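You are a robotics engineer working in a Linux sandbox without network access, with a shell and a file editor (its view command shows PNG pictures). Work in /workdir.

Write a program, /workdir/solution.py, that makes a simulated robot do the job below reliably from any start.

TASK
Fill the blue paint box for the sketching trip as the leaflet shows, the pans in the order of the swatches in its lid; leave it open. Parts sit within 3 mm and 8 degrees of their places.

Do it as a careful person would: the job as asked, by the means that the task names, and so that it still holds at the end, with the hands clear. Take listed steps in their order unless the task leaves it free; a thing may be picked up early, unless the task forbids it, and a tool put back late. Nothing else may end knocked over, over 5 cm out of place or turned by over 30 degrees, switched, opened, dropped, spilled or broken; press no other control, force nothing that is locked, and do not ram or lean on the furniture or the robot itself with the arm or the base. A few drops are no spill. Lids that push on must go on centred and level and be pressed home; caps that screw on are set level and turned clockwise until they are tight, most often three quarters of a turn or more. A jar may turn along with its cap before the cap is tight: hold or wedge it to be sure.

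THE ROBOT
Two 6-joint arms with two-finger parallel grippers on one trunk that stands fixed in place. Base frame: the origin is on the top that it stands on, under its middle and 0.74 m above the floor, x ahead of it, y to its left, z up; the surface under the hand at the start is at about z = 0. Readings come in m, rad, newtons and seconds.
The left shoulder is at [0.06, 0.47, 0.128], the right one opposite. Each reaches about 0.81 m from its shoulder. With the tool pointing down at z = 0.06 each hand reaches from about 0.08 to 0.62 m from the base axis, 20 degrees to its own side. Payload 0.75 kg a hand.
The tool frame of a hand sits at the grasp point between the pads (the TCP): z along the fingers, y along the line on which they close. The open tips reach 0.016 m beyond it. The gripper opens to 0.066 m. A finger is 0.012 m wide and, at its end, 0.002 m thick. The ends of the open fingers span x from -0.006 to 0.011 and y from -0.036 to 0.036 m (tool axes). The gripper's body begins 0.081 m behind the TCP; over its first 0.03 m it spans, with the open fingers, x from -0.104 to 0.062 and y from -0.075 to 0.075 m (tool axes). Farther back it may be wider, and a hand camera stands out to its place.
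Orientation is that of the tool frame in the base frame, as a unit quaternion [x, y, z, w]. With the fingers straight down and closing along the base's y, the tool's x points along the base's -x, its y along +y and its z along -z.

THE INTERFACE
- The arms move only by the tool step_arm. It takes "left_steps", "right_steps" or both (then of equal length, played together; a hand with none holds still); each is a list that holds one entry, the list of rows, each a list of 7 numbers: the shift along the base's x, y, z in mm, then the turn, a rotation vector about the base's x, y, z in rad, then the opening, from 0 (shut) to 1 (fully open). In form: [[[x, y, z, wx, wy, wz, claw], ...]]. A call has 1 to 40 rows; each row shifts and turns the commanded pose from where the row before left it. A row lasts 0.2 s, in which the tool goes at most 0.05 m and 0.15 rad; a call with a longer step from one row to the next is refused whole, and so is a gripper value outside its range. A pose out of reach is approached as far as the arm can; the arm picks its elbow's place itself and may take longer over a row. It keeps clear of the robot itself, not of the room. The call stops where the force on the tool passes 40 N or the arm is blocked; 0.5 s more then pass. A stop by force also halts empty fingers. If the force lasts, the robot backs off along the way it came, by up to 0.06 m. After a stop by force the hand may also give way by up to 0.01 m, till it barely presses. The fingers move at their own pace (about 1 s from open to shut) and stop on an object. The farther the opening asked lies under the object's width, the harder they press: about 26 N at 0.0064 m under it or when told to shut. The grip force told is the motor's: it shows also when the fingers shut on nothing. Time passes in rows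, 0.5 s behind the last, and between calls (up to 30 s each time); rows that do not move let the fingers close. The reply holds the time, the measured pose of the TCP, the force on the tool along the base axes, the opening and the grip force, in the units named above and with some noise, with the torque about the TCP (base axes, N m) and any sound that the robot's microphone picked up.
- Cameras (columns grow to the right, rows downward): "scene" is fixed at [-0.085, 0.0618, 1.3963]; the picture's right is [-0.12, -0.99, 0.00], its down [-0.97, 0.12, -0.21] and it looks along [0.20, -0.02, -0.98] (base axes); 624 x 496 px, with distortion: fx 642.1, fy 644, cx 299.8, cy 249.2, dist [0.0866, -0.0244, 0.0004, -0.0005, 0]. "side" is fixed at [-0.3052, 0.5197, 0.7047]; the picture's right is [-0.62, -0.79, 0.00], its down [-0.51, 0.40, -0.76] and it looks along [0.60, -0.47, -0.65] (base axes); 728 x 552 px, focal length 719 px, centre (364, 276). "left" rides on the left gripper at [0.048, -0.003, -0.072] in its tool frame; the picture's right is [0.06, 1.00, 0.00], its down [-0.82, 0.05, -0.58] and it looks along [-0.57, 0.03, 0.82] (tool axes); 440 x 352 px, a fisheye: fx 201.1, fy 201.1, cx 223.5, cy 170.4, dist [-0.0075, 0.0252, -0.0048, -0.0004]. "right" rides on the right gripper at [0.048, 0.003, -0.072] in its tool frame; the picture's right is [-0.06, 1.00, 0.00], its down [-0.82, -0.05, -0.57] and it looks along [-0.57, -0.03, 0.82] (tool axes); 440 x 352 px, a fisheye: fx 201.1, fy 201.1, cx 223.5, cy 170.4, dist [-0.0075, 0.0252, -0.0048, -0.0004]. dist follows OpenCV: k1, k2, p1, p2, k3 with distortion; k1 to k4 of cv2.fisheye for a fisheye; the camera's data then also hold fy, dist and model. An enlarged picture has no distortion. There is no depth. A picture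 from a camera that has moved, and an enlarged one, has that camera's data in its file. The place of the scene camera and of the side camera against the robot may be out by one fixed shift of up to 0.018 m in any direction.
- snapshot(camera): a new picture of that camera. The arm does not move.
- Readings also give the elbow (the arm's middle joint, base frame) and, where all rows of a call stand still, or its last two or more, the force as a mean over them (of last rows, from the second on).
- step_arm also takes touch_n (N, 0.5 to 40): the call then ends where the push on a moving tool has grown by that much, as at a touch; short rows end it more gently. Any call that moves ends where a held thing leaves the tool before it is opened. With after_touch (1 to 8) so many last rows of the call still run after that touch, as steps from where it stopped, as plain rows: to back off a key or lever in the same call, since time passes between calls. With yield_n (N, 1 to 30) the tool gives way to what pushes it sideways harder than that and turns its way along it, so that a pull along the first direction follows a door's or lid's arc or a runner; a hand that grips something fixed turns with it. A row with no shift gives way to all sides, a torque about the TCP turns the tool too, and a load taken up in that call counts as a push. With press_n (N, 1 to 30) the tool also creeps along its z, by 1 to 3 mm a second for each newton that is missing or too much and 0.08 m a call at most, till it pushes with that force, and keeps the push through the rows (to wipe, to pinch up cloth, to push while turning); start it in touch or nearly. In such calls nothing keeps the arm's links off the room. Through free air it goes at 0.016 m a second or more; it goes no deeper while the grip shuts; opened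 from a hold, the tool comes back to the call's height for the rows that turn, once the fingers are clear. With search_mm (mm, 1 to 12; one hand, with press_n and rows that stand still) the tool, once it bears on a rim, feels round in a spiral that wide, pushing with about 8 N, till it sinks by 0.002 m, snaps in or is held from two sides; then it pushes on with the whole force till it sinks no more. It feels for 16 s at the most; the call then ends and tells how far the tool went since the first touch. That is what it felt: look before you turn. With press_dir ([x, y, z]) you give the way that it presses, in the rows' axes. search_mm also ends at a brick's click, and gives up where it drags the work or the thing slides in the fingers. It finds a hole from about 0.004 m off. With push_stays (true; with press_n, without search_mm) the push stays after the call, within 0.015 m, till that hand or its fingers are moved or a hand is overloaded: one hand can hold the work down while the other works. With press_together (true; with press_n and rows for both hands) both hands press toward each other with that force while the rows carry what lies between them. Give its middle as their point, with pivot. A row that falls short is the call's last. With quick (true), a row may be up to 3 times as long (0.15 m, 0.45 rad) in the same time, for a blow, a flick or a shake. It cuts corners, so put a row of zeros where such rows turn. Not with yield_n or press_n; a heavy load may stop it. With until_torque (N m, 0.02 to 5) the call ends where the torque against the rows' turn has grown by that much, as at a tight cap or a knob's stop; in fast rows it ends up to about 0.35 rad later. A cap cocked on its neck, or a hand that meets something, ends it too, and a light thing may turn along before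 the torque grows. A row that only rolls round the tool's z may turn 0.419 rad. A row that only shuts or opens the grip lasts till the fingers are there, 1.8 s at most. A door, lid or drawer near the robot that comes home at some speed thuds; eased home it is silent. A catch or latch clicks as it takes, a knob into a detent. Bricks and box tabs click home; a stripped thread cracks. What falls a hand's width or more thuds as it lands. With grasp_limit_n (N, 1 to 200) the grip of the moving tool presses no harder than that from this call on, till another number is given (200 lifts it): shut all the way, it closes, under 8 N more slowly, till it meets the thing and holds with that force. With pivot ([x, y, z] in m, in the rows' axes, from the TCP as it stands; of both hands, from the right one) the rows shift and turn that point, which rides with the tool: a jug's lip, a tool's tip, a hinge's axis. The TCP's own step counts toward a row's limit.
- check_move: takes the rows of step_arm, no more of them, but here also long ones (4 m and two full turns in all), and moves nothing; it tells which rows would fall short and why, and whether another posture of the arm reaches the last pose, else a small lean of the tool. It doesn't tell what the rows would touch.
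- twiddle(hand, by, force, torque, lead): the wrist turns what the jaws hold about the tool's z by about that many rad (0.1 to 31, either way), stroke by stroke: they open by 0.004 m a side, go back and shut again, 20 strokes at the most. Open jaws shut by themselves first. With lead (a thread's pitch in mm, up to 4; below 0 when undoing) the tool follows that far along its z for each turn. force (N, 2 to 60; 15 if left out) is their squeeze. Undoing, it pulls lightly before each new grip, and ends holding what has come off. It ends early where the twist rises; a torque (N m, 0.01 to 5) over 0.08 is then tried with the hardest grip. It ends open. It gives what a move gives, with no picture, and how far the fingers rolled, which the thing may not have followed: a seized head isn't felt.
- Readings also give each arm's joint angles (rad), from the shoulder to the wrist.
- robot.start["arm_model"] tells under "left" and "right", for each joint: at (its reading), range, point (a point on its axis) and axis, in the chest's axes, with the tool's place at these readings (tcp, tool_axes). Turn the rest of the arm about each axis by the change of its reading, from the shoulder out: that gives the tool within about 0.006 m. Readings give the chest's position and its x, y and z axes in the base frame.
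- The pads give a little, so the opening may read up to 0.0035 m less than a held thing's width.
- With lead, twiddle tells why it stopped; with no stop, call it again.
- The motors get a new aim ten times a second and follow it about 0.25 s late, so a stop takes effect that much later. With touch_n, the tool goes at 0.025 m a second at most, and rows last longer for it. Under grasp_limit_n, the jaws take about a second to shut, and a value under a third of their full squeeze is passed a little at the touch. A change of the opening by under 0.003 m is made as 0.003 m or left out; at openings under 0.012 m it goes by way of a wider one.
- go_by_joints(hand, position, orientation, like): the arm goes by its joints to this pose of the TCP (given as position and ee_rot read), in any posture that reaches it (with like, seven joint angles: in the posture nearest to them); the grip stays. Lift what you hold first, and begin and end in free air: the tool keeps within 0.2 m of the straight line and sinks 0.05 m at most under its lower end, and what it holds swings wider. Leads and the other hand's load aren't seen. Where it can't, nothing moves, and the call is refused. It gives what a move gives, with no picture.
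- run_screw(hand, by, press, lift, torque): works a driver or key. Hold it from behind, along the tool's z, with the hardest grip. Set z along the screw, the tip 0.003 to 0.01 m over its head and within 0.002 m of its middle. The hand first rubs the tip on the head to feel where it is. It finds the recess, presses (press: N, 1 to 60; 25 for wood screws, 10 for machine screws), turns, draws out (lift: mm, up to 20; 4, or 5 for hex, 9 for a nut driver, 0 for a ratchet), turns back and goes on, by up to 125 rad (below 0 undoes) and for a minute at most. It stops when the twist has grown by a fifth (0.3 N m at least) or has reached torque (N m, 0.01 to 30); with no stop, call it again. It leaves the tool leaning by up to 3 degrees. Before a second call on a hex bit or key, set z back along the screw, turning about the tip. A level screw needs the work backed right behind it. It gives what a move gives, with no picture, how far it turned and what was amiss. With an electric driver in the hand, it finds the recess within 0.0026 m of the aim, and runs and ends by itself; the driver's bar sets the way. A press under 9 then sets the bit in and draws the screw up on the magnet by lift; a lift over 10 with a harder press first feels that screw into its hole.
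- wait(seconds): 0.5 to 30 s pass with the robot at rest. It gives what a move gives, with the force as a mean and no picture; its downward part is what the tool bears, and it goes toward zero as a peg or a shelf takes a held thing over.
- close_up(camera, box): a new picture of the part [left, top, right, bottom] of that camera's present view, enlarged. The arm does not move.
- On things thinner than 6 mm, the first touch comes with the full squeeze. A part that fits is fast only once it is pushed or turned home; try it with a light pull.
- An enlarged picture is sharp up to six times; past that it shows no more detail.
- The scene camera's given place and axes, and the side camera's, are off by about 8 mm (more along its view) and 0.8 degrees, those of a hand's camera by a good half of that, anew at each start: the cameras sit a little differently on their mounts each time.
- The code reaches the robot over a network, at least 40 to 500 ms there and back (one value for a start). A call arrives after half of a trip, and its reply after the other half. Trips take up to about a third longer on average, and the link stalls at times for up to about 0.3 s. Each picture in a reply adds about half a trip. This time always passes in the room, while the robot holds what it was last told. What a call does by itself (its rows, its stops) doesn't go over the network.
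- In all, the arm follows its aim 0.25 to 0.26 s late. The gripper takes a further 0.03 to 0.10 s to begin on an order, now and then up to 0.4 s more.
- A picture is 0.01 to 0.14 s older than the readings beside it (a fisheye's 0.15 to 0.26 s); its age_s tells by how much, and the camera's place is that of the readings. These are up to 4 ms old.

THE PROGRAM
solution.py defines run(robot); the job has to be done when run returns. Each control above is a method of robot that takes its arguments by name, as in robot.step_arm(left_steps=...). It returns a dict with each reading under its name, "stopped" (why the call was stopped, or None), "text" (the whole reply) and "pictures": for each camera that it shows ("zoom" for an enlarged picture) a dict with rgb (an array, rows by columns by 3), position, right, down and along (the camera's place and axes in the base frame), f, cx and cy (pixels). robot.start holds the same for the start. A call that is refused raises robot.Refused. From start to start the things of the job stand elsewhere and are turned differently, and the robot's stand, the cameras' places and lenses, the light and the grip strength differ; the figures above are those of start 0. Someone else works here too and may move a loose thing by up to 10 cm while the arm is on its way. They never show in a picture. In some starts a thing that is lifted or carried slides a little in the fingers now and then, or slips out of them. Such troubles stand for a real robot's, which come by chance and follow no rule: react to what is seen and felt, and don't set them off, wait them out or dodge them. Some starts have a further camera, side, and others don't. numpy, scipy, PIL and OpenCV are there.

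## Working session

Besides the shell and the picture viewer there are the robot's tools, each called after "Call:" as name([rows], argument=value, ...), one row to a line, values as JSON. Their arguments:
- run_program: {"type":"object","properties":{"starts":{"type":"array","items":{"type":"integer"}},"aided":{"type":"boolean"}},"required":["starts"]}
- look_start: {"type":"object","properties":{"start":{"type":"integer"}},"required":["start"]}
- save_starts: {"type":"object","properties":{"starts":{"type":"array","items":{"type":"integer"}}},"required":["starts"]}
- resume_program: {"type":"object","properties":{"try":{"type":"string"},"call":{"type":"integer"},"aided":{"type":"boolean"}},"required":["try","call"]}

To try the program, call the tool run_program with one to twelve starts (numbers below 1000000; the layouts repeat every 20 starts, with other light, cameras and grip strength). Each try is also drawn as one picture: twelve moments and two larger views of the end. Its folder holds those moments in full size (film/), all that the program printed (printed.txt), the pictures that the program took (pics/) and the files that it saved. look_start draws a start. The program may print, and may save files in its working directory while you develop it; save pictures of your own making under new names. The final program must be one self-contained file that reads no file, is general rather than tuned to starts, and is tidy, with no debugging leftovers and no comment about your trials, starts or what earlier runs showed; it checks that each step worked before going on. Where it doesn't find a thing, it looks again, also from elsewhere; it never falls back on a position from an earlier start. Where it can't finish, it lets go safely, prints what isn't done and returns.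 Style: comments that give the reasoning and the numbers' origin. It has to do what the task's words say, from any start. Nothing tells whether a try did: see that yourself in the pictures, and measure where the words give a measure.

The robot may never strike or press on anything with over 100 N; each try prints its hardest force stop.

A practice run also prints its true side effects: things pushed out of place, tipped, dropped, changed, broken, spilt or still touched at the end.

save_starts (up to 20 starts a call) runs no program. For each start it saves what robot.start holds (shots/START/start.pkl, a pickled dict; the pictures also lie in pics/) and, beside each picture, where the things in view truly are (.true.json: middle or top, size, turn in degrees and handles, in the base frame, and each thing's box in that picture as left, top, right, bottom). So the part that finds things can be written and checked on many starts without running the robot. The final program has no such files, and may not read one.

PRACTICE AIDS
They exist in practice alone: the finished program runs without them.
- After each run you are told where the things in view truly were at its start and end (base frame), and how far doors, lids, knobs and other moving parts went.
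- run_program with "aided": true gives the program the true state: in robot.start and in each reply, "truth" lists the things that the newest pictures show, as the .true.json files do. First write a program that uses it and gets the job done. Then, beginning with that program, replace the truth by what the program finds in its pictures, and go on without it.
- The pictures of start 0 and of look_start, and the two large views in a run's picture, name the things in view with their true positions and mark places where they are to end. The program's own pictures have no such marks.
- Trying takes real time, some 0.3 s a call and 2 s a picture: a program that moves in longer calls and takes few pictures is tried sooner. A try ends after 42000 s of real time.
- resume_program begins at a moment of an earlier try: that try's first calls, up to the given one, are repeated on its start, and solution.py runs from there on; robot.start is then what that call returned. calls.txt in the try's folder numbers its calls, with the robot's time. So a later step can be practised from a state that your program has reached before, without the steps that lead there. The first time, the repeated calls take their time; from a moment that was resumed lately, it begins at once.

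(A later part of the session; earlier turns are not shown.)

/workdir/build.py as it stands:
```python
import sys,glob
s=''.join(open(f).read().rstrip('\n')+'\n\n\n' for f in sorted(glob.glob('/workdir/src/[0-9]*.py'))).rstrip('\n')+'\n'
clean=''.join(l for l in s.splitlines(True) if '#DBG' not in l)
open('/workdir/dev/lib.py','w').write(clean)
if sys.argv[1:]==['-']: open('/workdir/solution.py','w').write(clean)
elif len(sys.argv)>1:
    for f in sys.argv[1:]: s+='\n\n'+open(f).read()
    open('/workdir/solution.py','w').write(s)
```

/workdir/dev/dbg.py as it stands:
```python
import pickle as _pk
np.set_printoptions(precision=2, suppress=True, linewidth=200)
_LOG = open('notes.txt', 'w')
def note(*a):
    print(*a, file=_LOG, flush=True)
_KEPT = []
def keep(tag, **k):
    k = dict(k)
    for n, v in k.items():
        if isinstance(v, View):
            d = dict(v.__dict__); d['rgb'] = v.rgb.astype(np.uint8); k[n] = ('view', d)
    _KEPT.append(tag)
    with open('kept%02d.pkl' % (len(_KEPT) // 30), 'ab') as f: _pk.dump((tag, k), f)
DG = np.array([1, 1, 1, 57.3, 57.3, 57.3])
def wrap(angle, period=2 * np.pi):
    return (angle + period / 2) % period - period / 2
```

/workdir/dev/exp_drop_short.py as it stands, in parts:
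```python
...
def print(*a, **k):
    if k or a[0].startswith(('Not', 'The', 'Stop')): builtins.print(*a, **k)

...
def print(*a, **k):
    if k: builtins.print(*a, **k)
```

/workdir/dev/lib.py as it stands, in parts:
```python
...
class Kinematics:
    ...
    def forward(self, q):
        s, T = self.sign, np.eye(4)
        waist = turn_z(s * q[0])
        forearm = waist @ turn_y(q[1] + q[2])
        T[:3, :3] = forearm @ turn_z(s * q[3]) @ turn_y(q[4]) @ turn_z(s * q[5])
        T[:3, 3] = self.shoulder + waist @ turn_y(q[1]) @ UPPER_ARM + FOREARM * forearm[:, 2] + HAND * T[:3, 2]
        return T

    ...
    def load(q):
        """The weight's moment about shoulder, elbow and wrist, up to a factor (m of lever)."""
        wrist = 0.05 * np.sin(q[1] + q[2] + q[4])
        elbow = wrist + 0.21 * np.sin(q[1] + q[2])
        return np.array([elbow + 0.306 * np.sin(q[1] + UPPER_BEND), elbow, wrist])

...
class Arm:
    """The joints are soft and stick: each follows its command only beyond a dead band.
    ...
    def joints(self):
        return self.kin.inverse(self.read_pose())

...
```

Call:
run_program(starts=[42,43,44,46,47,48,49,50,52,53,54,55])

```text
start 42: the program ran to its end; ended at 1171 s after 612 calls; force stops 0; side effects: none; picture: runs/028_start42/film.png
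truly, at the start (base frame, m): blue paint box middle [0.319, -0.024, 0.008], turned -90.0 degrees; large yellow paint pan middle [0.274, 0.19, 0.006], turned 109.0 degrees; large orange paint pan middle [0.183, 0.025, 0.006], turned 116.0 degrees; large red paint pan middle [0.206, 0.106, 0.006], turned 75.0 degrees; large pink paint pan middle [0.354, 0.26, 0.006], turned 119.0 degrees; large purple paint pan middle [0.468, 0.181, 0.006], turned -90.0 degrees; large blue paint pan middle [0.509, 0.292, 0.006], turned 70.0 degrees; large teal paint pan middle [0.422, 0.127, 0.006], turned -6.0 degrees; large green paint pan middle [0.061, 0.227, 0.006], turned 82.0 degrees; large beige paint pan middle [0.346, 0.169, 0.006], turned -173.0 degrees; large brown paint pan middle [0.147, 0.208, 0.006], turned 180.0 degrees; large grey paint pan middle [0.394, 0.327, 0.006], turned 100.0 degrees; large black paint pan middle [0.268, 0.129, 0.006], turned 167.0 degrees; little water cup middle [0.412, -0.415, 0.011], turned -87.0 degrees; little water cup middle [0.414, -0.183, 0.011], turned -97.0 degrees; blotting block middle [0.111, -0.056, 0.01], turned -169.0 degrees
truly, at the end (base frame, m): blue paint box middle [0.318, -0.024, 0.008], turned -90.0 degrees; large yellow paint pan middle [0.369, 0.066, 0.018], turned -90.0 degrees; large orange paint pan middle [0.369, 0.042, 0.018], turned -90.0 degrees; large red paint pan middle [0.369, 0.018, 0.018], turned -90.0 degrees; large pink paint pan middle [0.368, -0.006, 0.018], turned 90.0 degrees; large purple paint pan middle [0.369, -0.03, 0.018], turned -90.0 degrees; large blue paint pan middle [0.368, -0.053, 0.018], turned 90.0 degrees; large teal paint pan middle [0.321, 0.066, 0.018], turned 89.0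 degrees; large green paint pan middle [0.321, 0.042, 0.018], turned -91.0 degrees; large beige paint pan middle [0.321, 0.019, 0.018], turned 90.0 degrees; large brown paint pan middle [0.321, -0.006, 0.018], turned 90.0 degrees; large grey paint pan middle [0.321, -0.029, 0.018], turned 90.0 degrees; large black paint pan middle [0.32, -0.053, 0.018], turned 90.0 degrees; little water cup middle [0.366, -0.104, 0.017], turned -176.0 degrees; little water cup middle [0.321, -0.104, 0.017], turned -126.0 degrees; blotting block middle [0.27, -0.078, 0.018], turned 90.0 degrees
The paint box is filled.

start 43: the program ran to its end; ended at 952 s after 585 calls; force stops 0; side effects: none; picture: runs/028_start43/film.png
truly, at the start (base frame, m): blue paint box middle [0.31, 0.042, 0.008], turned -89.0 degrees; large yellow paint pan middle [0.248, -0.123, 0.006], turned 30.0 degrees; large orange paint pan middle [0.308, 0.362, 0.006], turned 64.0 degrees; large red paint pan middle [0.235, 0.225, 0.006], turned -135.0 degrees; large pink paint pan middle [0.292, 0.434, 0.006], turned -178.0 degrees; large purple paint pan middle [0.389, 0.214, 0.006], turned -55.0 degrees; large blue paint pan middle [0.456, 0.207, 0.006], turned -22.0 degrees; large teal paint pan middle [0.422, 0.295, 0.006], turned 85.0 degrees; large green paint pan middle [0.491, 0.365, 0.006], turned 63.0 degrees; large beige paint pan middle [0.362, 0.505, 0.006], turned 48.0 degrees; large brown paint pan middle [0.399, 0.454, 0.006], turned -141.0 degrees; large grey paint pan middle [0.303, 0.308, 0.006], turned -28.0 degrees; large black paint pan middle [0.192, 0.075, 0.006], turned -155.0 degrees; little water cup middle [0.087, -0.122, 0.011], turned -71.0 degrees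; little water cup middle [0.11, -0.001, 0.011], turned 38.0 degrees; blotting block middle [0.411, -0.115, 0.01], turned -69.0 degrees
truly, at the end (base frame, m): blue paint box middle [0.31, 0.044, 0.008], turned -89.0 degrees; large yellow paint pan middle [0.359, 0.135, 0.018], turned -89.0 degrees; large orange paint pan middle [0.36, 0.11, 0.018], turned -89.0 degrees; large red paint pan middle [0.36, 0.087, 0.018], turned 91.0 degrees; large pink paint pan middle [0.36, 0.063, 0.018], turned 91.0 degrees; large purple paint pan middle [0.361, 0.038, 0.018], turned 91.0 degrees; large blue paint pan middle [0.361, 0.015, 0.018], turned 91.0 degrees; large teal paint pan middle [0.311, 0.134, 0.018], turned -89.0 degrees; large green paint pan middle [0.312, 0.11, 0.018], turned -89.0 degrees; large beige paint pan middle [0.312, 0.086, 0.018], turned -89.0 degrees; large brown paint pan middle [0.312, 0.062, 0.018], turned 91.0 degrees; large grey paint pan middle [0.313, 0.038, 0.018], turned 91.0 degrees; large black paint pan middle [0.313, 0.015, 0.018], turned 91.0 degrees; little water cup middle [0.36, -0.036, 0.017], turned -161.0 degrees; little water cup middle [0.316, -0.036, 0.017], turned -164.0 degrees; blotting block middle [0.264, -0.01, 0.018], turned -89.0 degrees
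The paint box is filled.

start 44: the program ran to its end; ended at 1168 s after 629 calls; force stops 0; side effects: none; picture: runs/028_start44/film.png
truly, at the start (base frame, m): blue paint box middle [0.31, -0.04, 0.008], turned -90.0 degrees; large yellow paint pan middle [0.391, 0.127, 0.006], turned 63.0 degrees; large orange paint pan middle [0.494, 0.149, 0.006], turned -106.0 degrees; large red paint pan middle [0.083, 0.111, 0.006], turned 67.0 degrees; large pink paint pan middle [0.551, 0.215, 0.006], turned 155.0 degrees; large purple paint pan middle [0.375, 0.412, 0.006], turned -124.0 degrees; large blue paint pan middle [0.426, 0.235, 0.006], turned 114.0 degrees; large teal paint pan middle [0.126, 0.329, 0.006], turned -126.0 degrees; large green paint pan middle [0.366, 0.216, 0.006], turned -144.0 degrees; large beige paint pan middle [0.302, 0.22, 0.006], turned -140.0 degrees; large brown paint pan middle [0.272, 0.318, 0.006], turned 54.0 degrees; large grey paint pan middle [0.173, 0.042, 0.006], turned 170.0 degrees; large black paint pan middle [0.323, 0.31, 0.006], turned -159.0 degrees; little water cup middle [0.461, -0.209, 0.011], turned -51.0 degrees; little water cup middle [0.09, -0.074, 0.011], turned -86.0 degrees; blotting block middle [0.359, -0.38, 0.01], turned -40.0 degrees
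truly, at the end (base frame, m): blue paint box middle [0.306, -0.036, 0.008], turned -91.0 degrees; large yellow paint pan middle [0.358, 0.054, 0.018], turned -91.0 degrees; large orange paint pan middle [0.357, 0.03, 0.018], turned 89.0 degrees; large red paint pan middle [0.357, 0.005, 0.018], turned 89.0 degrees; large pink paint pan middle [0.357, -0.018, 0.018], turned 89.0 degrees; large purple paint pan middle [0.356, -0.042, 0.018], turned -91.0 degrees; large blue paint pan middle [0.356, -0.066, 0.018], turned 90.0 degrees; large teal paint pan middle [0.31, 0.054, 0.018], turned 88.0 degrees; large green paint pan middle [0.309, 0.031, 0.018], turned 89.0 degrees; large beige paint pan middle [0.309, 0.006, 0.018], turned 89.0 degrees; large brown paint pan middle [0.309, -0.017, 0.018], turned -91.0 degrees; large grey paint pan middle [0.309, -0.042, 0.018], turned -90.0 degrees; large black paint pan middle [0.308, -0.065, 0.018], turned 89.0 degrees; little water cup middle [0.353, -0.117, 0.017], turned -140.0 degrees; little water cup middle [0.309, -0.116, 0.017], turned -86.0 degrees; blotting block middle [0.258, -0.089, 0.018], turned 89.0 degrees
paint pan 1: it isn't where it was seen
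The paint box is filled.

start 46: the program ran to its end; ended at 836 s after 587 calls; force stops 0; side effects: none; picture: runs/028_start46/film.png
truly, at the start (base frame, m): blue paint box middle [0.279, -0.047, 0.008], turned -88.0 degrees; large yellow paint pan middle [0.382, 0.244, 0.006], turned 118.0 degrees; large orange paint pan middle [0.148, 0.174, 0.006], turned -10.0 degrees; large red paint pan middle [0.435, 0.14, 0.006], turned -77.0 degrees; large pink paint pan middle [0.366, 0.131, 0.006], turned 46.0 degrees; large purple paint pan middle [0.137, 0.241, 0.006], turned -148.0 degrees; large blue paint pan middle [0.197, 0.105, 0.006], turned -27.0 degrees; large teal paint pan middle [0.144, 0.297, 0.006], turned -35.0 degrees; large green paint pan middle [0.257, 0.364, 0.006], turned -51.0 degrees; large beige paint pan middle [0.485, 0.176, 0.006], turned 66.0 degrees; large brown paint pan middle [0.315, 0.207, 0.006], turned 52.0 degrees; large grey paint pan middle [0.252, 0.163, 0.006], turned -33.0 degrees; large black paint pan middle [0.313, 0.291, 0.006], turned 90.0 degrees; little water cup middle [0.21, -0.329, 0.011], turned 94.0 degrees; little water cup middle [0.128, -0.34, 0.011], turned 81.0 degrees; blotting block middle [0.102, -0.173, 0.01], turned -3.0 degrees
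truly, at the end (base frame, m): blue paint box middle [0.277, -0.046, 0.008], turned -87.0 degrees; large yellow paint pan middle [0.323, 0.046, 0.018], turned -87.0 degrees; large orange paint pan middle [0.324, 0.022, 0.018], turned 93.0 degrees; large red paint pan middle [0.325, -0.002, 0.018], turned 93.0 degrees; large pink paint pan middle [0.326, -0.026, 0.018], turned 93.0 degrees; large purple paint pan middle [0.327, -0.05, 0.018], turned -87.0 degrees; large blue paint pan middle [0.328, -0.074, 0.018], turned 93.0 degrees; large teal paint pan middle [0.275, 0.044, 0.018], turned -88.0 degrees; large green paint pan middle [0.276, 0.019, 0.018], turned -87.0 degrees; large beige paint pan middle [0.277, -0.004, 0.018], turned 93.0 degrees; large brown paint pan middle [0.278, -0.028, 0.018], turned -87.0 degrees; large grey paint pan middle [0.279, -0.052, 0.018], turned 93.0 degrees; large black paint pan middle [0.281, -0.076, 0.018], turned -88.0 degrees; little water cup middle [0.328, -0.124, 0.017], turned 10.0 degrees; little water cup middle [0.284, -0.126, 0.017], turned 23.0 degrees; blotting block middle [0.232, -0.103, 0.018], turned 93.0 degrees
The paint box is filled.

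start 47: the program ran to its end; ended at 976 s after 601 calls; force stops 0; side effects: none; picture: runs/028_start47/film.png
truly, at the start (base frame, m): blue paint box middle [0.31, -0.04, 0.008], turned -90.0 degrees; large yellow paint pan middle [0.339, 0.208, 0.006], turned -136.0 degrees; large orange paint pan middle [0.486, 0.236, 0.006], turned 42.0 degrees; large red paint pan middle [0.564, 0.262, 0.006], turned 14.0 degrees; large pink paint pan middle [0.335, 0.13, 0.006], turned -154.0 degrees; large purple paint pan middle [0.439, 0.113, 0.006], turned -43.0 degrees; large blue paint pan middle [0.445, 0.172, 0.006], turned -23.0 degrees; large teal paint pan middle [0.458, 0.302, 0.006], turned -101.0 degrees; large green paint pan middle [0.29, 0.259, 0.006], turned -132.0 degrees; large beige paint pan middle [0.136, 0.032, 0.006], turned 3.0 degrees; large brown paint pan middle [0.172, -0.038, 0.006], turned -108.0 degrees; large grey paint pan middle [0.226, 0.257, 0.006], turned -153.0 degrees; large black paint pan middle [0.398, 0.366, 0.006], turned 101.0 degrees; little water cup middle [0.247, -0.281, 0.011], turned 17.0 degrees; little water cup middle [0.48, -0.227, 0.011], turned 113.0 degrees; blotting block middle [0.516, -0.35, 0.01], turned -48.0 degrees
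truly, at the end (base frame, m): blue paint box middle [0.309, -0.037, 0.008], turned -90.0 degrees; large yellow paint pan middle [0.359, 0.053, 0.018], turned 90.0 degrees; large orange paint pan middle [0.359, 0.028, 0.018], turned -90.0 degrees; large red paint pan middle [0.359, 0.005, 0.018], turned -90.0 degrees; large pink paint pan middle [0.358, -0.019, 0.018], turned -90.0 degrees; large purple paint pan middle [0.359, -0.044, 0.018], turned -90.0 degrees; large blue paint pan middle [0.359, -0.068, 0.018], turned -90.0 degrees; large teal paint pan middle [0.311, 0.053, 0.018], turned 90.0 degrees; large green paint pan middle [0.311, 0.029, 0.018], turned 89.0 degrees; large beige paint pan middle [0.311, 0.005, 0.018], turned 90.0 degrees; large brown paint pan middle [0.311, -0.019, 0.018], turned -90.0 degrees; large grey paint pan middle [0.311, -0.044, 0.018], turned -90.0 degrees; large black paint pan middle [0.31, -0.067, 0.018], turned 90.0 degrees; little water cup middle [0.313, -0.117, 0.017], turned -14.0 degrees; little water cup middle [0.357, -0.117, 0.017], turned 23.0 degrees; blotting block middle [0.261, -0.091, 0.018], turned 90.0 degrees
The paint box is filled.

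start 48: the program ran to its end; ended at 1035 s after 588 calls; force stops 0; side effects: none; picture: runs/028_start48/film.png
truly, at the start (base frame, m): blue paint box middle [0.26, -0.04, 0.008], turned -90.0 degrees; large yellow paint pan middle [0.141, 0.069, 0.006], turned -178.0 degrees; large orange paint pan middle [0.098, 0.283, 0.006], turned -74.0 degrees; large red paint pan middle [0.149, 0.271, 0.006], turned -105.0 degrees; large pink paint pan middle [0.279, 0.22, 0.006], turned -3.0 degrees; large purple paint pan middle [0.244, 0.281, 0.006], turned -84.0 degrees; large blue paint pan middle [0.45, 0.224, 0.006], turned 161.0 degrees; large teal paint pan middle [0.289, 0.142, 0.006], turned 95.0 degrees; large green paint pan middle [0.219, 0.224, 0.006], turned 150.0 degrees; large beige paint pan middle [0.092, 0.002, 0.006], turned -55.0 degrees; large brown paint pan middle [0.426, 0.109, 0.006], turned -57.0 degrees; large grey paint pan middle [0.372, 0.113, 0.006], turned 147.0 degrees; large black paint pan middle [0.397, 0.272, 0.006], turned 134.0 degrees; little water cup middle [0.057, -0.31, 0.011], turned 173.0 degrees; little water cup middle [0.405, -0.358, 0.011], turned 118.0 degrees; blotting block middle [0.448, -0.455, 0.01], turned -171.0 degrees
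truly, at the end (base frame, m): blue paint box middle [0.26, -0.04, 0.008], turned -90.0 degrees; large yellow paint pan middle [0.31, 0.05, 0.018], turned 90.0 degrees; large orange paint pan middle [0.31, 0.026, 0.018], turned 90.0 degrees; large red paint pan middle [0.31, 0.002, 0.018], turned 90.0 degrees; large pink paint pan middle [0.31, -0.022, 0.018], turned -91.0 degrees; large purple paint pan middle [0.31, -0.046, 0.018], turned -90.0 degrees; large blue paint pan middle [0.31, -0.07, 0.018], turned 90.0 degrees; large teal paint pan middle [0.262, 0.05, 0.018], turned -90.0 degrees; large green paint pan middle [0.262, 0.026, 0.018], turned -90.0 degrees; large beige paint pan middle [0.262, 0.002, 0.018], turned 90.0 degrees; large brown paint pan middle [0.262, -0.022, 0.018], turned -90.0 degrees; large grey paint pan middle [0.262, -0.046, 0.018], turned -90.0 degrees; large black paint pan middle [0.262, -0.07, 0.018], turned -90.0 degrees; little water cup middle [0.264, -0.12, 0.017], turned 82.0 degrees; little water cup middle [0.308, -0.12, 0.017], turned 26.0 degrees; blotting block middle [0.212, -0.094, 0.018], turned -90.0 degrees
The paint box is filled.

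start 49: the program ran to its end; ended at 1015 s after 606 calls; force stops 0; side effects: none; picture: runs/028_start49/film.png
truly, at the start (base frame, m): blue paint box middle [0.31, -0.04, 0.008], turned -90.0 degrees; large yellow paint pan middle [0.32, 0.141, 0.006], turned 61.0 degrees; large orange paint pan middle [0.165, 0.013, 0.006], turned 158.0 degrees; large red paint pan middle [0.568, 0.246, 0.006], turned -63.0 degrees; large pink paint pan middle [0.326, 0.424, 0.006], turned -56.0 degrees; large purple paint pan middle [0.436, 0.151, 0.006], turned 77.0 degrees; large blue paint pan middle [0.497, 0.163, 0.006], turned -128.0 degrees; large teal paint pan middle [0.093, 0.103, 0.006], turned 104.0 degrees; large green paint pan middle [0.312, 0.345, 0.006], turned 136.0 degrees; large beige paint pan middle [0.302, 0.209, 0.006], turned -104.0 degrees; large brown paint pan middle [0.254, 0.175, 0.006], turned -15.0 degrees; large grey paint pan middle [0.159, 0.1, 0.006], turned 132.0 degrees; large black paint pan middle [0.294, 0.282, 0.006], turned 74.0 degrees; little water cup middle [0.113, -0.27, 0.011], turned 76.0 degrees; little water cup middle [0.146, -0.203, 0.011], turned 106.0 degrees; blotting block middle [0.368, -0.358, 0.01], turned 13.0 degrees
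truly, at the end (base frame, m): blue paint box middle [0.309, -0.039, 0.008], turned -91.0 degrees; large yellow paint pan middle [0.359, 0.051, 0.018], turned -91.0 degrees; large orange paint pan middle [0.36, 0.027, 0.018], turned -91.0 degrees; large red paint pan middle [0.36, 0.002, 0.018], turned -91.0 degrees; large pink paint pan middle [0.359, -0.021, 0.018], turned -91.0 degrees; large purple paint pan middle [0.359, -0.045, 0.018], turned 90.0 degrees; large blue paint pan middle [0.359, -0.069, 0.018], turned 89.0 degrees; large teal paint pan middle [0.311, 0.051, 0.018], turned -91.0 degrees; large green paint pan middle [0.312, 0.027, 0.018], turned -91.0 degrees; large beige paint pan middle [0.312, 0.003, 0.018], turned 89.0 degrees; large brown paint pan middle [0.311, -0.021, 0.018], turned 90.0 degrees; large grey paint pan middle [0.311, -0.045, 0.018], turned 89.0 degrees; large black paint pan middle [0.311, -0.069, 0.018], turned -91.0 degrees; little water cup middle [0.356, -0.12, 0.017], turned -15.0 degrees; little water cup middle [0.313, -0.12, 0.017], turned 75.0 degrees; blotting block middle [0.261, -0.093, 0.018], turned -91.0 degrees
paint pan 5: it isn't where it was seen
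The paint box is filled.

start 50: the program ran to its end; ended at 969 s after 635 calls; force stops 0; side effects: none; picture: runs/028_start50/film.png
truly, at the start (base frame, m): blue paint box middle [0.312, -0.056, 0.008], turned -91.0 degrees; large yellow paint pan middle [0.304, 0.175, 0.006], turned -159.0 degrees; large orange paint pan middle [0.203, 0.382, 0.006], turned 59.0 degrees; large red paint pan middle [0.408, 0.214, 0.006], turned 75.0 degrees; large pink paint pan middle [0.141, -0.077, 0.006], turned 24.0 degrees; large purple paint pan middle [0.165, 0.044, 0.006], turned -125.0 degrees; large blue paint pan middle [0.412, 0.158, 0.006], turned 110.0 degrees; large teal paint pan middle [0.227, 0.095, 0.006], turned -110.0 degrees; large green paint pan middle [0.303, 0.228, 0.006], turned -133.0 degrees; large beige paint pan middle [0.234, 0.21, 0.006], turned 70.0 degrees; large brown paint pan middle [0.356, 0.319, 0.006], turned -113.0 degrees; large grey paint pan middle [0.267, 0.324, 0.006], turned -162.0 degrees; large black paint pan middle [0.145, 0.215, 0.006], turned -94.0 degrees; little water cup middle [0.275, -0.426, 0.011], turned -108.0 degrees; little water cup middle [0.185, -0.143, 0.011], turned 91.0 degrees; blotting block middle [0.402, -0.229, 0.01], turned 133.0 degrees
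truly, at the end (base frame, m): blue paint box middle [0.311, -0.055, 0.008], turned -91.0 degrees; large yellow paint pan middle [0.362, 0.035, 0.018], turned 88.0 degrees; large orange paint pan middle [0.362, 0.01, 0.018], turned -91.0 degrees; large red paint pan middle [0.361, -0.013, 0.018], turned 89.0 degrees; large pink paint pan middle [0.362, -0.037, 0.018], turned -91.0 degrees; large purple paint pan middle [0.361, -0.062, 0.018], turned 89.0 degrees; large blue paint pan middle [0.36, -0.085, 0.018], turned -91.0 degrees; large teal paint pan middle [0.315, 0.035, 0.018], turned 89.0 degrees; large green paint pan middle [0.315, 0.011, 0.018], turned 89.0 degrees; large beige paint pan middle [0.314, -0.013, 0.018], turned -91.0 degrees; large brown paint pan middle [0.314, -0.037, 0.018], turned -91.0 degrees; large grey paint pan middle [0.313, -0.06, 0.018], turned -91.0 degrees; large black paint pan middle [0.313, -0.085, 0.018], turned 89.0 degrees; little water cup middle [0.358, -0.136, 0.017], turned 162.0 degrees; little water cup middle [0.314, -0.134, 0.017], turned 59.0 degrees; blotting block middle [0.262, -0.108, 0.018], turned 89.0 degrees
The paint box is filled.

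start 52: the program ran to its end; ended at 1131 s after 638 calls; force stops 0; side effects: none; picture: runs/028_start52/film.png
truly, at the start (base frame, m): blue paint box middle [0.31, 0.06, 0.008], turned -90.0 degrees; large yellow paint pan middle [0.183, 0.091, 0.006], turned -149.0 degrees; large orange paint pan middle [0.368, 0.392, 0.006], turned 34.0 degrees; large red paint pan middle [0.222, 0.223, 0.006], turned 73.0 degrees; large pink paint pan middle [0.371, 0.28, 0.006], turned -9.0 degrees; large purple paint pan middle [0.324, 0.316, 0.006], turned -9.0 degrees; large blue paint pan middle [0.234, 0.285, 0.006], turned -166.0 degrees; large teal paint pan middle [0.147, 0.303, 0.006], turned 6.0 degrees; large green paint pan middle [0.313, 0.377, 0.006], turned 167.0 degrees; large beige paint pan middle [0.189, 0.031, 0.006], turned 16.0 degrees; large brown paint pan middle [0.184, 0.395, 0.006], turned -122.0 degrees; large grey paint pan middle [0.449, 0.431, 0.006], turned 59.0 degrees; large black paint pan middle [0.418, 0.205, 0.006], turned -68.0 degrees; little water cup middle [0.174, -0.221, 0.011], turned -42.0 degrees; little water cup middle [0.349, -0.264, 0.011], turned 94.0 degrees; blotting block middle [0.449, -0.144, 0.01], turned 57.0 degrees
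truly, at the end (base frame, m): blue paint box middle [0.31, 0.064, 0.008], turned -90.0 degrees; large yellow paint pan middle [0.36, 0.154, 0.018], turned 90.0 degrees; large orange paint pan middle [0.36, 0.13, 0.018], turned -90.0 degrees; large red paint pan middle [0.36, 0.106, 0.018], turned -90.0 degrees; large pink paint pan middle [0.36, 0.082, 0.018], turned 90.0 degrees; large purple paint pan middle [0.36, 0.058, 0.018], turned 90.0 degrees; large blue paint pan middle [0.36, 0.034, 0.018], turned 90.0 degrees; large teal paint pan middle [0.312, 0.154, 0.018], turned -90.0 degrees; large green paint pan middle [0.312, 0.13, 0.018], turned -90.0 degrees; large beige paint pan middle [0.312, 0.106, 0.018], turned -91.0 degrees; large brown paint pan middle [0.312, 0.083, 0.018], turned 90.0 degrees; large grey paint pan middle [0.313, 0.058, 0.018], turned -90.0 degrees; large black paint pan middle [0.313, 0.034, 0.018], turned 90.0 degrees; little water cup middle [0.313, -0.017, 0.017], turned -135.0 degrees; little water cup middle [0.358, -0.016, 0.017], turned 3.0 degrees; blotting block middle [0.263, 0.01, 0.018], turned -90.0 degrees
The paint box is filled.

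start 53: the program ran to its end; ended at 7 s after 2 calls; force stops 0; side effects: none; picture: runs/028_start53/film.png
truly, at the start (base frame, m): blue paint box middle [0.183, -0.033, 0.008], turned -103.0 degrees; large yellow paint pan middle [0.139, 0.27, 0.006], turned -106.0 degrees; large orange paint pan middle [0.172, 0.153, 0.006], turned -130.0 degrees; large red paint pan middle [0.359, 0.095, 0.006], turned 140.0 degrees; large pink paint pan middle [0.314, 0.277, 0.006], turned 20.0 degrees; large purple paint pan middle [0.361, 0.366, 0.006], turned 66.0 degrees; large blue paint pan middle [0.061, 0.304, 0.006], turned 158.0 degrees; large teal paint pan middle [0.106, 0.173, 0.006], turned 164.0 degrees; large green paint pan middle [0.276, 0.38, 0.006], turned -41.0 degrees; large beige paint pan middle [0.258, 0.249, 0.006], turned 99.0 degrees; large brown paint pan middle [0.042, 0.248, 0.006], turned -69.0 degrees; large grey paint pan middle [0.366, 0.175, 0.006], turned -101.0 degrees; large black paint pan middle [0.246, 0.135, 0.006], turned 7.0 degrees; little water cup middle [0.027, -0.21, 0.011], turned -7.0 degrees; little water cup middle [0.009, -0.285, 0.011], turned 127.0 degrees; blotting block middle [0.264, -0.356, 0.01], turned 110.0 degrees
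truly, at the end (base frame, m): blue paint box middle [0.183, -0.033, 0.008], turned -103.0 degrees; large yellow paint pan middle [0.139, 0.27, 0.006], turned -106.0 degrees; large orange paint pan middle [0.172, 0.153, 0.006], turned -130.0 degrees; large red paint pan middle [0.359, 0.095, 0.006], turned 140.0 degrees; large pink paint pan middle [0.314, 0.277, 0.006], turned 20.0 degrees; large purple paint pan middle [0.361, 0.366, 0.006], turned 66.0 degrees; large blue paint pan middle [0.061, 0.304, 0.006], turned 158.0 degrees; large teal paint pan middle [0.106, 0.173, 0.006], turned 164.0 degrees; large green paint pan middle [0.276, 0.38, 0.006], turned -41.0 degrees; large beige paint pan middle [0.258, 0.249, 0.006], turned 99.0 degrees; large brown paint pan middle [0.042, 0.248, 0.006], turned -69.0 degrees; large grey paint pan middle [0.366, 0.175, 0.006], turned -101.0 degrees; large black paint pan middle [0.246, 0.135, 0.006], turned 7.0 degrees; little water cup middle [0.027, -0.21, 0.011], turned -7.0 degrees; little water cup middle [0.009, -0.285, 0.011], turned 127.0 degrees; blotting block middle [0.264, -0.356, 0.01], turned 110.0 degrees
Stopping: the right arm was stopped: stopped in row 16 (right hand): the arm was blocked; the commanded pose is now the measured one
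Not in place: paint pan 1, paint pan 2, paint pan 3, paint pan 4, paint pan 5, paint pan 6, paint pan 7, paint pan 8, paint pan 9, paint pan 10, paint pan 11, paint pan 12, water cup 1, water cup 2, blotting block, eraser, pen, brush

start 54: the program ran to its end; ended at 1114 s after 690 calls; force stops 0; side effects: none; picture: runs/028_start54/film.png
truly, at the start (base frame, m): blue paint box middle [0.213, -0.006, 0.008], turned -88.0 degrees; large yellow paint pan middle [0.194, 0.384, 0.006], turned 51.0 degrees; large orange paint pan middle [0.084, 0.01, 0.006], turned -12.0 degrees; large red paint pan middle [0.34, 0.123, 0.006], turned -99.0 degrees; large pink paint pan middle [0.37, 0.195, 0.006], turned 34.0 degrees; large purple paint pan middle [0.199, 0.236, 0.006], turned -12.0 degrees; large blue paint pan middle [0.221, 0.154, 0.006], turned 153.0 degrees; large teal paint pan middle [0.072, 0.092, 0.006], turned -122.0 degrees; large green paint pan middle [0.323, 0.255, 0.006], turned -175.0 degrees; large beige paint pan middle [0.319, 0.206, 0.006], turned -121.0 degrees; large brown paint pan middle [0.064, 0.274, 0.006], turned -1.0 degrees; large grey paint pan middle [0.401, 0.381, 0.006], turned 151.0 degrees; large black paint pan middle [0.164, 0.313, 0.006], turned 157.0 degrees; little water cup middle [-0.031, -0.2, 0.011], turned -71.0 degrees; little water cup middle [0.346, -0.238, 0.011], turned -71.0 degrees; blotting block middle [-0.016, -0.106, 0.01], turned 43.0 degrees
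truly, at the end (base frame, m): blue paint box middle [0.212, -0.004, 0.008], turned -88.0 degrees; large yellow paint pan middle [0.258, 0.088, 0.018], turned -88.0 degrees; large orange paint pan middle [0.259, 0.063, 0.018], turned -87.0 degrees; large red paint pan middle [0.26, 0.04, 0.018], turned 92.0 degrees; large pink paint pan middle [0.261, 0.015, 0.018], turned -88.0 degrees; large purple paint pan middle [0.262, -0.008, 0.018], turned 92.0 degrees; large blue paint pan middle [0.263, -0.033, 0.018], turned -88.0 degrees; large teal paint pan middle [0.21, 0.086, 0.018], turned 92.0 degrees; large green paint pan middle [0.211, 0.062, 0.018], turned 92.0 degrees; large beige paint pan middle [0.212, 0.038, 0.018], turned 92.0 degrees; large brown paint pan middle [0.213, 0.014, 0.018], turned 92.0 degrees; large grey paint pan middle [0.214, -0.01, 0.018], turned 92.0 degrees; large black paint pan middle [0.215, -0.035, 0.018], turned 92.0 degrees; little water cup middle [0.22, -0.085, 0.017], turned -133.0 degrees; little water cup middle [0.263, -0.082, 0.017], turned -162.0 degrees; blotting block middle [0.166, -0.06, 0.018], turned -87.0 degrees
paint pan 2: it isn't where it was seen
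water cup 2: the right arm was stopped: stopped in row 5 (right hand): the held thing left the tool; the commanded pose is now the measured one
The paint box is filled.

start 55: the program ran to its end; ended at 1064 s after 641 calls; force stops 0; side effects: none; picture: runs/028_start55/film.png
truly, at the start (base frame, m): blue paint box middle [0.211, -0.021, 0.008], turned -87.0 degrees; large yellow paint pan middle [0.424, 0.274, 0.006], turned 98.0 degrees; large orange paint pan middle [0.187, 0.151, 0.006], turned -57.0 degrees; large red paint pan middle [0.369, 0.381, 0.006], turned -69.0 degrees; large pink paint pan middle [0.149, 0.285, 0.006], turned -34.0 degrees; large purple paint pan middle [0.11, 0.172, 0.006], turned 6.0 degrees; large blue paint pan middle [0.32, 0.329, 0.006], turned -128.0 degrees; large green paint pan middle [0.161, 0.353, 0.006], turned 13.0 degrees; large beige paint pan middle [0.09, 0.027, 0.006], turned -73.0 degrees; large brown paint pan middle [0.4, 0.139, 0.006], turned -10.0 degrees; large grey paint pan middle [0.357, 0.212, 0.006], turned 77.0 degrees; large black paint pan middle [0.313, 0.15, 0.006], turned 168.0 degrees; little water cup middle [0.358, -0.199, 0.011], turned -171.0 degrees; little water cup middle [0.064, -0.11, 0.011], turned 131.0 degrees; blotting block middle [0.137, -0.281, 0.01], turned 2.0 degrees; pink eraser middle [0.068, -0.277, 0.007], turned 126.0 degrees
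truly, at the end (base frame, m): blue paint box middle [0.211, -0.016, 0.008], turned -87.0 degrees; large yellow paint pan middle [0.257, 0.076, 0.018], turned -87.0 degrees; large orange paint pan middle [0.258, 0.052, 0.018], turned 93.0 degrees; large red paint pan middle [0.259, 0.028, 0.018], turned 93.0 degrees; large pink paint pan middle [0.261, 0.004, 0.018], turned -87.0 degrees; large purple paint pan middle [0.262, -0.02, 0.018], turned -87.0 degrees; large blue paint pan middle [0.263, -0.044, 0.018], turned -87.0 degrees; large teal paint pan middle [0.209, 0.074, 0.018], turned -87.0 degrees; large green paint pan middle [0.21, 0.05, 0.018], turned -87.0 degrees; large beige paint pan middle [0.211, 0.026, 0.018], turned -87.0 degrees; large brown paint pan middle [0.213, 0.002, 0.018], turned 93.0 degrees; large grey paint pan middle [0.214, -0.023, 0.018], turned -87.0 degrees; large black paint pan middle [0.215, -0.047, 0.018], turned -87.0 degrees; little water cup middle [0.22, -0.097, 0.017], turned 163.0 degrees; little water cup middle [0.264, -0.093, 0.017], turned 108.0 degrees; blotting block middle [0.167, -0.073, 0.018], turned 93.0 degrees
The paint box is filled.
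```

```bash
cd /workdir; cp -r src dev/src_028; cut -c1-1500 runs/028_start53/calls.txt; ls runs/028_start53 runs/028_start53/film
```

```text
1 2.7 s step_arm
2 7.3 s step_arm
runs/028_start53:
calls.txt
film
film.png
notes.txt
pics
printed.txt
solution.py

runs/028_start53/film:
00_0s.png
01_0s.png
02_0s.png
03_7s.png
04_7s.png
05_7s.png
06_7s.png
07_7s.png
08_7s.png
09_7s.png
10_7s.png
11_7s.png
```

View /workdir/runs/028_start53/film.png

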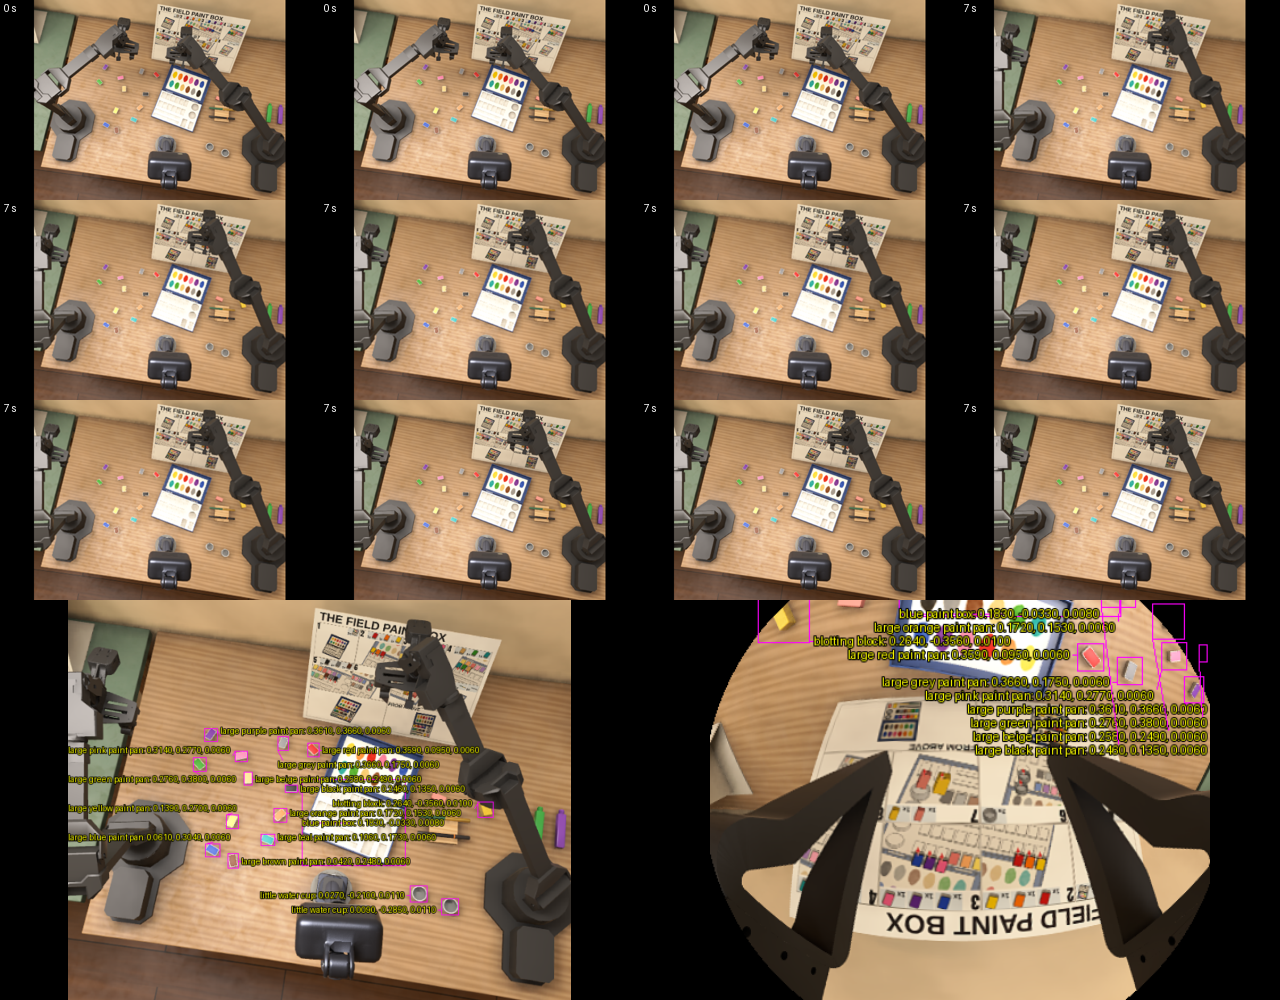

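Call:
save_starts(starts=[53])

```text
shots/53: start.pkl, pics/000_scene.true.json, pics/000_right.true.json, pics/000_left.true.json, pics/000_side.true.json
```

```bash
cd /workdir/dev; cat > t72.py <<'EOF'
from lib import *
import pickle,glob
np.set_printoptions(precision=3,suppress=True,linewidth=200)
R=[]
for f in glob.glob('/workdir/shots/*/start.pkl'):
    s=pickle.load(open(f,'rb'))
    for side in('left','right'): R.append((s[side+'_joint angles'][3],f.split('/')[3],side,np.array(s[side+'_position']),np.array(s[side+'_joint angles'])))
print(len(R)//2)
for r in sorted(R,key=lambda r:r[0])[:10]: print(*r)
EOF
python3 t72.py; cat exp_elbow.py
```

```text
21
0.18 53 right [ 0.352 -0.023  0.211] [0.991 0.897 0.    0.18  0.002 2.075 0.988]
0.272 9 right [ 0.352 -0.025  0.21 ] [0.99  0.853 0.    0.272 0.003 2.033 0.986]
0.4 11 right [0.289 0.007 0.211] [1.122 0.787 0.    0.4   0.002 1.972 1.119]
0.431 12 right [0.289 0.006 0.211] [1.122 0.77  0.    0.431 0.002 1.955 1.117]
0.646 3 right [ 0.289 -0.008  0.21 ] [1.11  0.656 0.    0.646 0.002 1.861 1.107]
0.686 1 right [ 0.349 -0.047  0.21 ] [0.97  0.632 0.    0.686 0.002 1.841 0.965]
0.721 17 right [ 0.289 -0.015  0.212] [1.105 0.609 0.    0.721 0.002 1.829 1.1  ]
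0.733 2 right [ 0.349 -0.052  0.21 ] [0.965 0.606 0.    0.733 0.002 1.822 0.962]
0.735 14 right [ 0.283 -0.054  0.267] [1.077 0.49  0.    0.735 0.    1.936 1.073]
0.764 0 right [ 0.346 -0.07   0.234] [0.949 0.539 0.    0.764 0.003 1.854 0.944]
def run(robot):
    r = robot.wait(seconds=0.5)
    robot.start = {**robot.start, 'pictures': robot.snapshot(camera='left')['pictures']}
    arm = Arm(robot, 'left'); arm.asked_opening = 0.0
    def go(steps):
        r = arm.reply = robot.step_arm(left_steps=[[[*map(float, s), 0, 0, 0, 0] for s in steps]])
        print(r['stopped'] and r['stopped'][:70], r['left_joint angles'][1:6:2], r['left_position'], r['left_wrist_force'], r['text'].split('\n')[-1][:150])
    T = arm.read_pose(); out = unit(T[:3, 3] - HAND * T[:3, 2] - arm.kin.shoulder)
    go([-30 * out] * 3)
    T = arm.read_pose(); out = unit(T[:3, 3] - HAND * T[:3, 2] - arm.kin.shoulder); up = unit(UP - out * out[2])
    go([30 * up + 25 * out] * 4)
    go([-10 * up] * 3)
    go([-3 * up - 15 * out] * 8)
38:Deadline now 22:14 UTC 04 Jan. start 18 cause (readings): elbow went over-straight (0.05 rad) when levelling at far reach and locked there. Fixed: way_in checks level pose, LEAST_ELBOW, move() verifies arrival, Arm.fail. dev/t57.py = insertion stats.
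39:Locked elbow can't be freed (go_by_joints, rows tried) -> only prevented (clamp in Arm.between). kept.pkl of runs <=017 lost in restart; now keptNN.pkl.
```

```bash
cd /workdir
cat > dev/exp_e2.py <<'EOF'
def run(robot):
    arm = Arm(robot, 'right'); r = robot.start
    def show(r): print(r['stopped'] and r['stopped'][:70], r['right_joint angles'], r['right_position'])
    like = np.array(r['right_joint angles']) + np.array([0, -0.6, 0, 0.8, 0, -0.2, 0])
    T = arm.kin.forward(like[[0, 1, 3, 4, 5, 6]]); print(T[:3, 3], arm.joints())
    try:
        r = robot.go_by_joints(hand='right', position=(T[:3, 3] / 1000).tolist(), orientation=Rotation.from_matrix(T[:3, :3]).as_quat().tolist(), like=like.tolist())
        show(r); print(r['text'][:300])
    except robot.Refused as e: print('refused', e)
EOF
python3 build.py dev/dbg.py dev/exp_e2.py
```

```text
(no output)
```

Call:
run_program(starts=[53], aided=true)

```text
start 53: the program ran to its end; ended at 2 s after 1 calls; force stops 0; side effects: none; picture: runs/030_start53/film.png
truly, at the start (base frame, m): blue paint box middle [0.183, -0.033, 0.008], turned -103.0 degrees; large yellow paint pan middle [0.139, 0.27, 0.006], turned -106.0 degrees; large orange paint pan middle [0.172, 0.153, 0.006], turned -130.0 degrees; large red paint pan middle [0.359, 0.095, 0.006], turned 140.0 degrees; large pink paint pan middle [0.314, 0.277, 0.006], turned 20.0 degrees; large purple paint pan middle [0.361, 0.366, 0.006], turned 66.0 degrees; large blue paint pan middle [0.061, 0.304, 0.006], turned 158.0 degrees; large teal paint pan middle [0.106, 0.173, 0.006], turned 164.0 degrees; large green paint pan middle [0.276, 0.38, 0.006], turned -41.0 degrees; large beige paint pan middle [0.258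, 0.249, 0.006], turned 99.0 degrees; large brown paint pan middle [0.042, 0.248, 0.006], turned -69.0 degrees; large grey paint pan middle [0.366, 0.175, 0.006], turned -101.0 degrees; large black paint pan middle [0.246, 0.135, 0.006], turned 7.0 degrees; little water cup middle [0.027, -0.21, 0.011], turned -7.0 degrees; little water cup middle [0.009, -0.285, 0.011], turned 127.0 degrees; blotting block middle [0.264, -0.356, 0.01], turned 110.0 degrees
truly, at the end (base frame, m): blue paint box middle [0.183, -0.033, 0.008], turned -103.0 degrees; large yellow paint pan middle [0.139, 0.27, 0.006], turned -106.0 degrees; large orange paint pan middle [0.172, 0.153, 0.006], turned -130.0 degrees; large red paint pan middle [0.359, 0.095, 0.006], turned 140.0 degrees; large pink paint pan middle [0.314, 0.277, 0.006], turned 20.0 degrees; large purple paint pan middle [0.361, 0.366, 0.006], turned 66.0 degrees; large blue paint pan middle [0.061, 0.304, 0.006], turned 158.0 degrees; large teal paint pan middle [0.106, 0.173, 0.006], turned 164.0 degrees; large green paint pan middle [0.276, 0.38, 0.006], turned -41.0 degrees; large beige paint pan middle [0.258, 0.249, 0.006], turned 99.0 degrees; large brown paint pan middle [0.042, 0.248, 0.006], turned -69.0 degrees; large grey paint pan middle [0.366, 0.175, 0.006], turned -101.0 degrees; large black paint pan middle [0.246, 0.135, 0.006], turned 7.0 degrees; little water cup middle [0.027, -0.21, 0.011], turned -7.0 degrees; little water cup middle [0.009, -0.285, 0.011], turned 127.0 degrees; blotting block middle [0.264, -0.356, 0.01], turned 110.0 degrees
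[ 295.39 -109.87  284.49] [0.99 0.89 0.2  0.   2.07 0.99]
None [0.99, 0.902, 0.0, 0.033, 0.005, 2.211, 0.988] [0.3407, -0.0408, 0.2457]
time: 1.8
left_position: [0.3355, 0.2485, 0.2399]
left_ee_rot: [0.001, 1.0, 0.005, -0.008]
left_wrist_force: [-5.9, 4.5, -5.7]
left_moment: [-0.19, -0.21, -0.02]
left_gripper_width: 0.066
left_grasp_force: 0.0
left_joint angles: [0.675, -0.007, 0.0, 1.539, 0.002, 1.628, 0.674]
left_elbow: [0.1051, 0
```

Call:
save_starts(starts=[69,71,72,73,89,91,92,93,109,111,112,113,129,131,132,133,149,153,173,193])

```text
shots/69: start.pkl, pics/000_scene.true.json, pics/000_right.true.json, pics/000_left.true.json, pics/000_side.true.json
shots/71: start.pkl, pics/000_scene.true.json, pics/000_right.true.json, pics/000_left.true.json, pics/000_side.true.json
shots/72: start.pkl, pics/000_scene.true.json, pics/000_right.true.json, pics/000_left.true.json, pics/000_side.true.json
shots/73: start.pkl, pics/000_scene.true.json, pics/000_right.true.json, pics/000_left.true.json, pics/000_side.true.json
shots/89: start.pkl, pics/000_scene.true.json, pics/000_right.true.json, pics/000_left.true.json, pics/000_side.true.json
shots/91: start.pkl, pics/000_scene.true.json, pics/000_right.true.json, pics/000_left.true.json, pics/000_side.true.json
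shots/92: start.pkl, pics/000_scene.true.json, pics/000_right.true.json, pics/000_left.true.json, pics/000_side.true.json
shots/93: start.pkl, pics/000_scene.true.json, pics/000_right.true.json, pics/000_left.true.json, pics/000_side.true.json
shots/109: start.pkl, pics/000_scene.true.json, pics/000_right.true.json, pics/000_left.true.json, pics/000_side.true.json
shots/111: start.pkl, pics/000_scene.true.json, pics/000_right.true.json, pics/000_left.true.json, pics/000_side.true.json
shots/112: start.pkl, pics/000_scene.true.json, pics/000_right.true.json, pics/000_left.true.json, pics/000_side.true.json
shots/113: start.pkl, pics/000_scene.true.json, pics/000_right.true.json, pics/000_left.true.json, pics/000_side.true.json
shots/129: start.pkl, pics/000_scene.true.json, pics/000_right.true.json, pics/000_left.true.json, pics/000_side.true.json
shots/131: start.pkl, pics/000_scene.true.json, pics/000_right.true.json, pics/000_left.true.json, pics/000_side.true.json
shots/132: start.pkl, pics/000_scene.true.json, pics/000_right.true.json, pics/000_left.true.json, pics/000_side.true.json
shots/133: start.pkl, pics/000_scene.true.json, pics/000_right.true.json, pics/000_left.true.json, pics/000_side.true.json
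shots/149: start.pkl, pics/000_scene.true.json, pics/000_right.true.json, pics/000_left.true.json, pics/000_side.true.json
shots/153: start.pkl, pics/000_scene.true.json, pics/000_right.true.json, pics/000_left.true.json, pics/000_side.true.json
shots/173: start.pkl, pics/000_scene.true.json, pics/000_right.true.json, pics/000_left.true.json, pics/000_side.true.json
shots/193: start.pkl, pics/000_scene.true.json, pics/000_right.true.json, pics/000_left.true.json, pics/000_side.true.json
```

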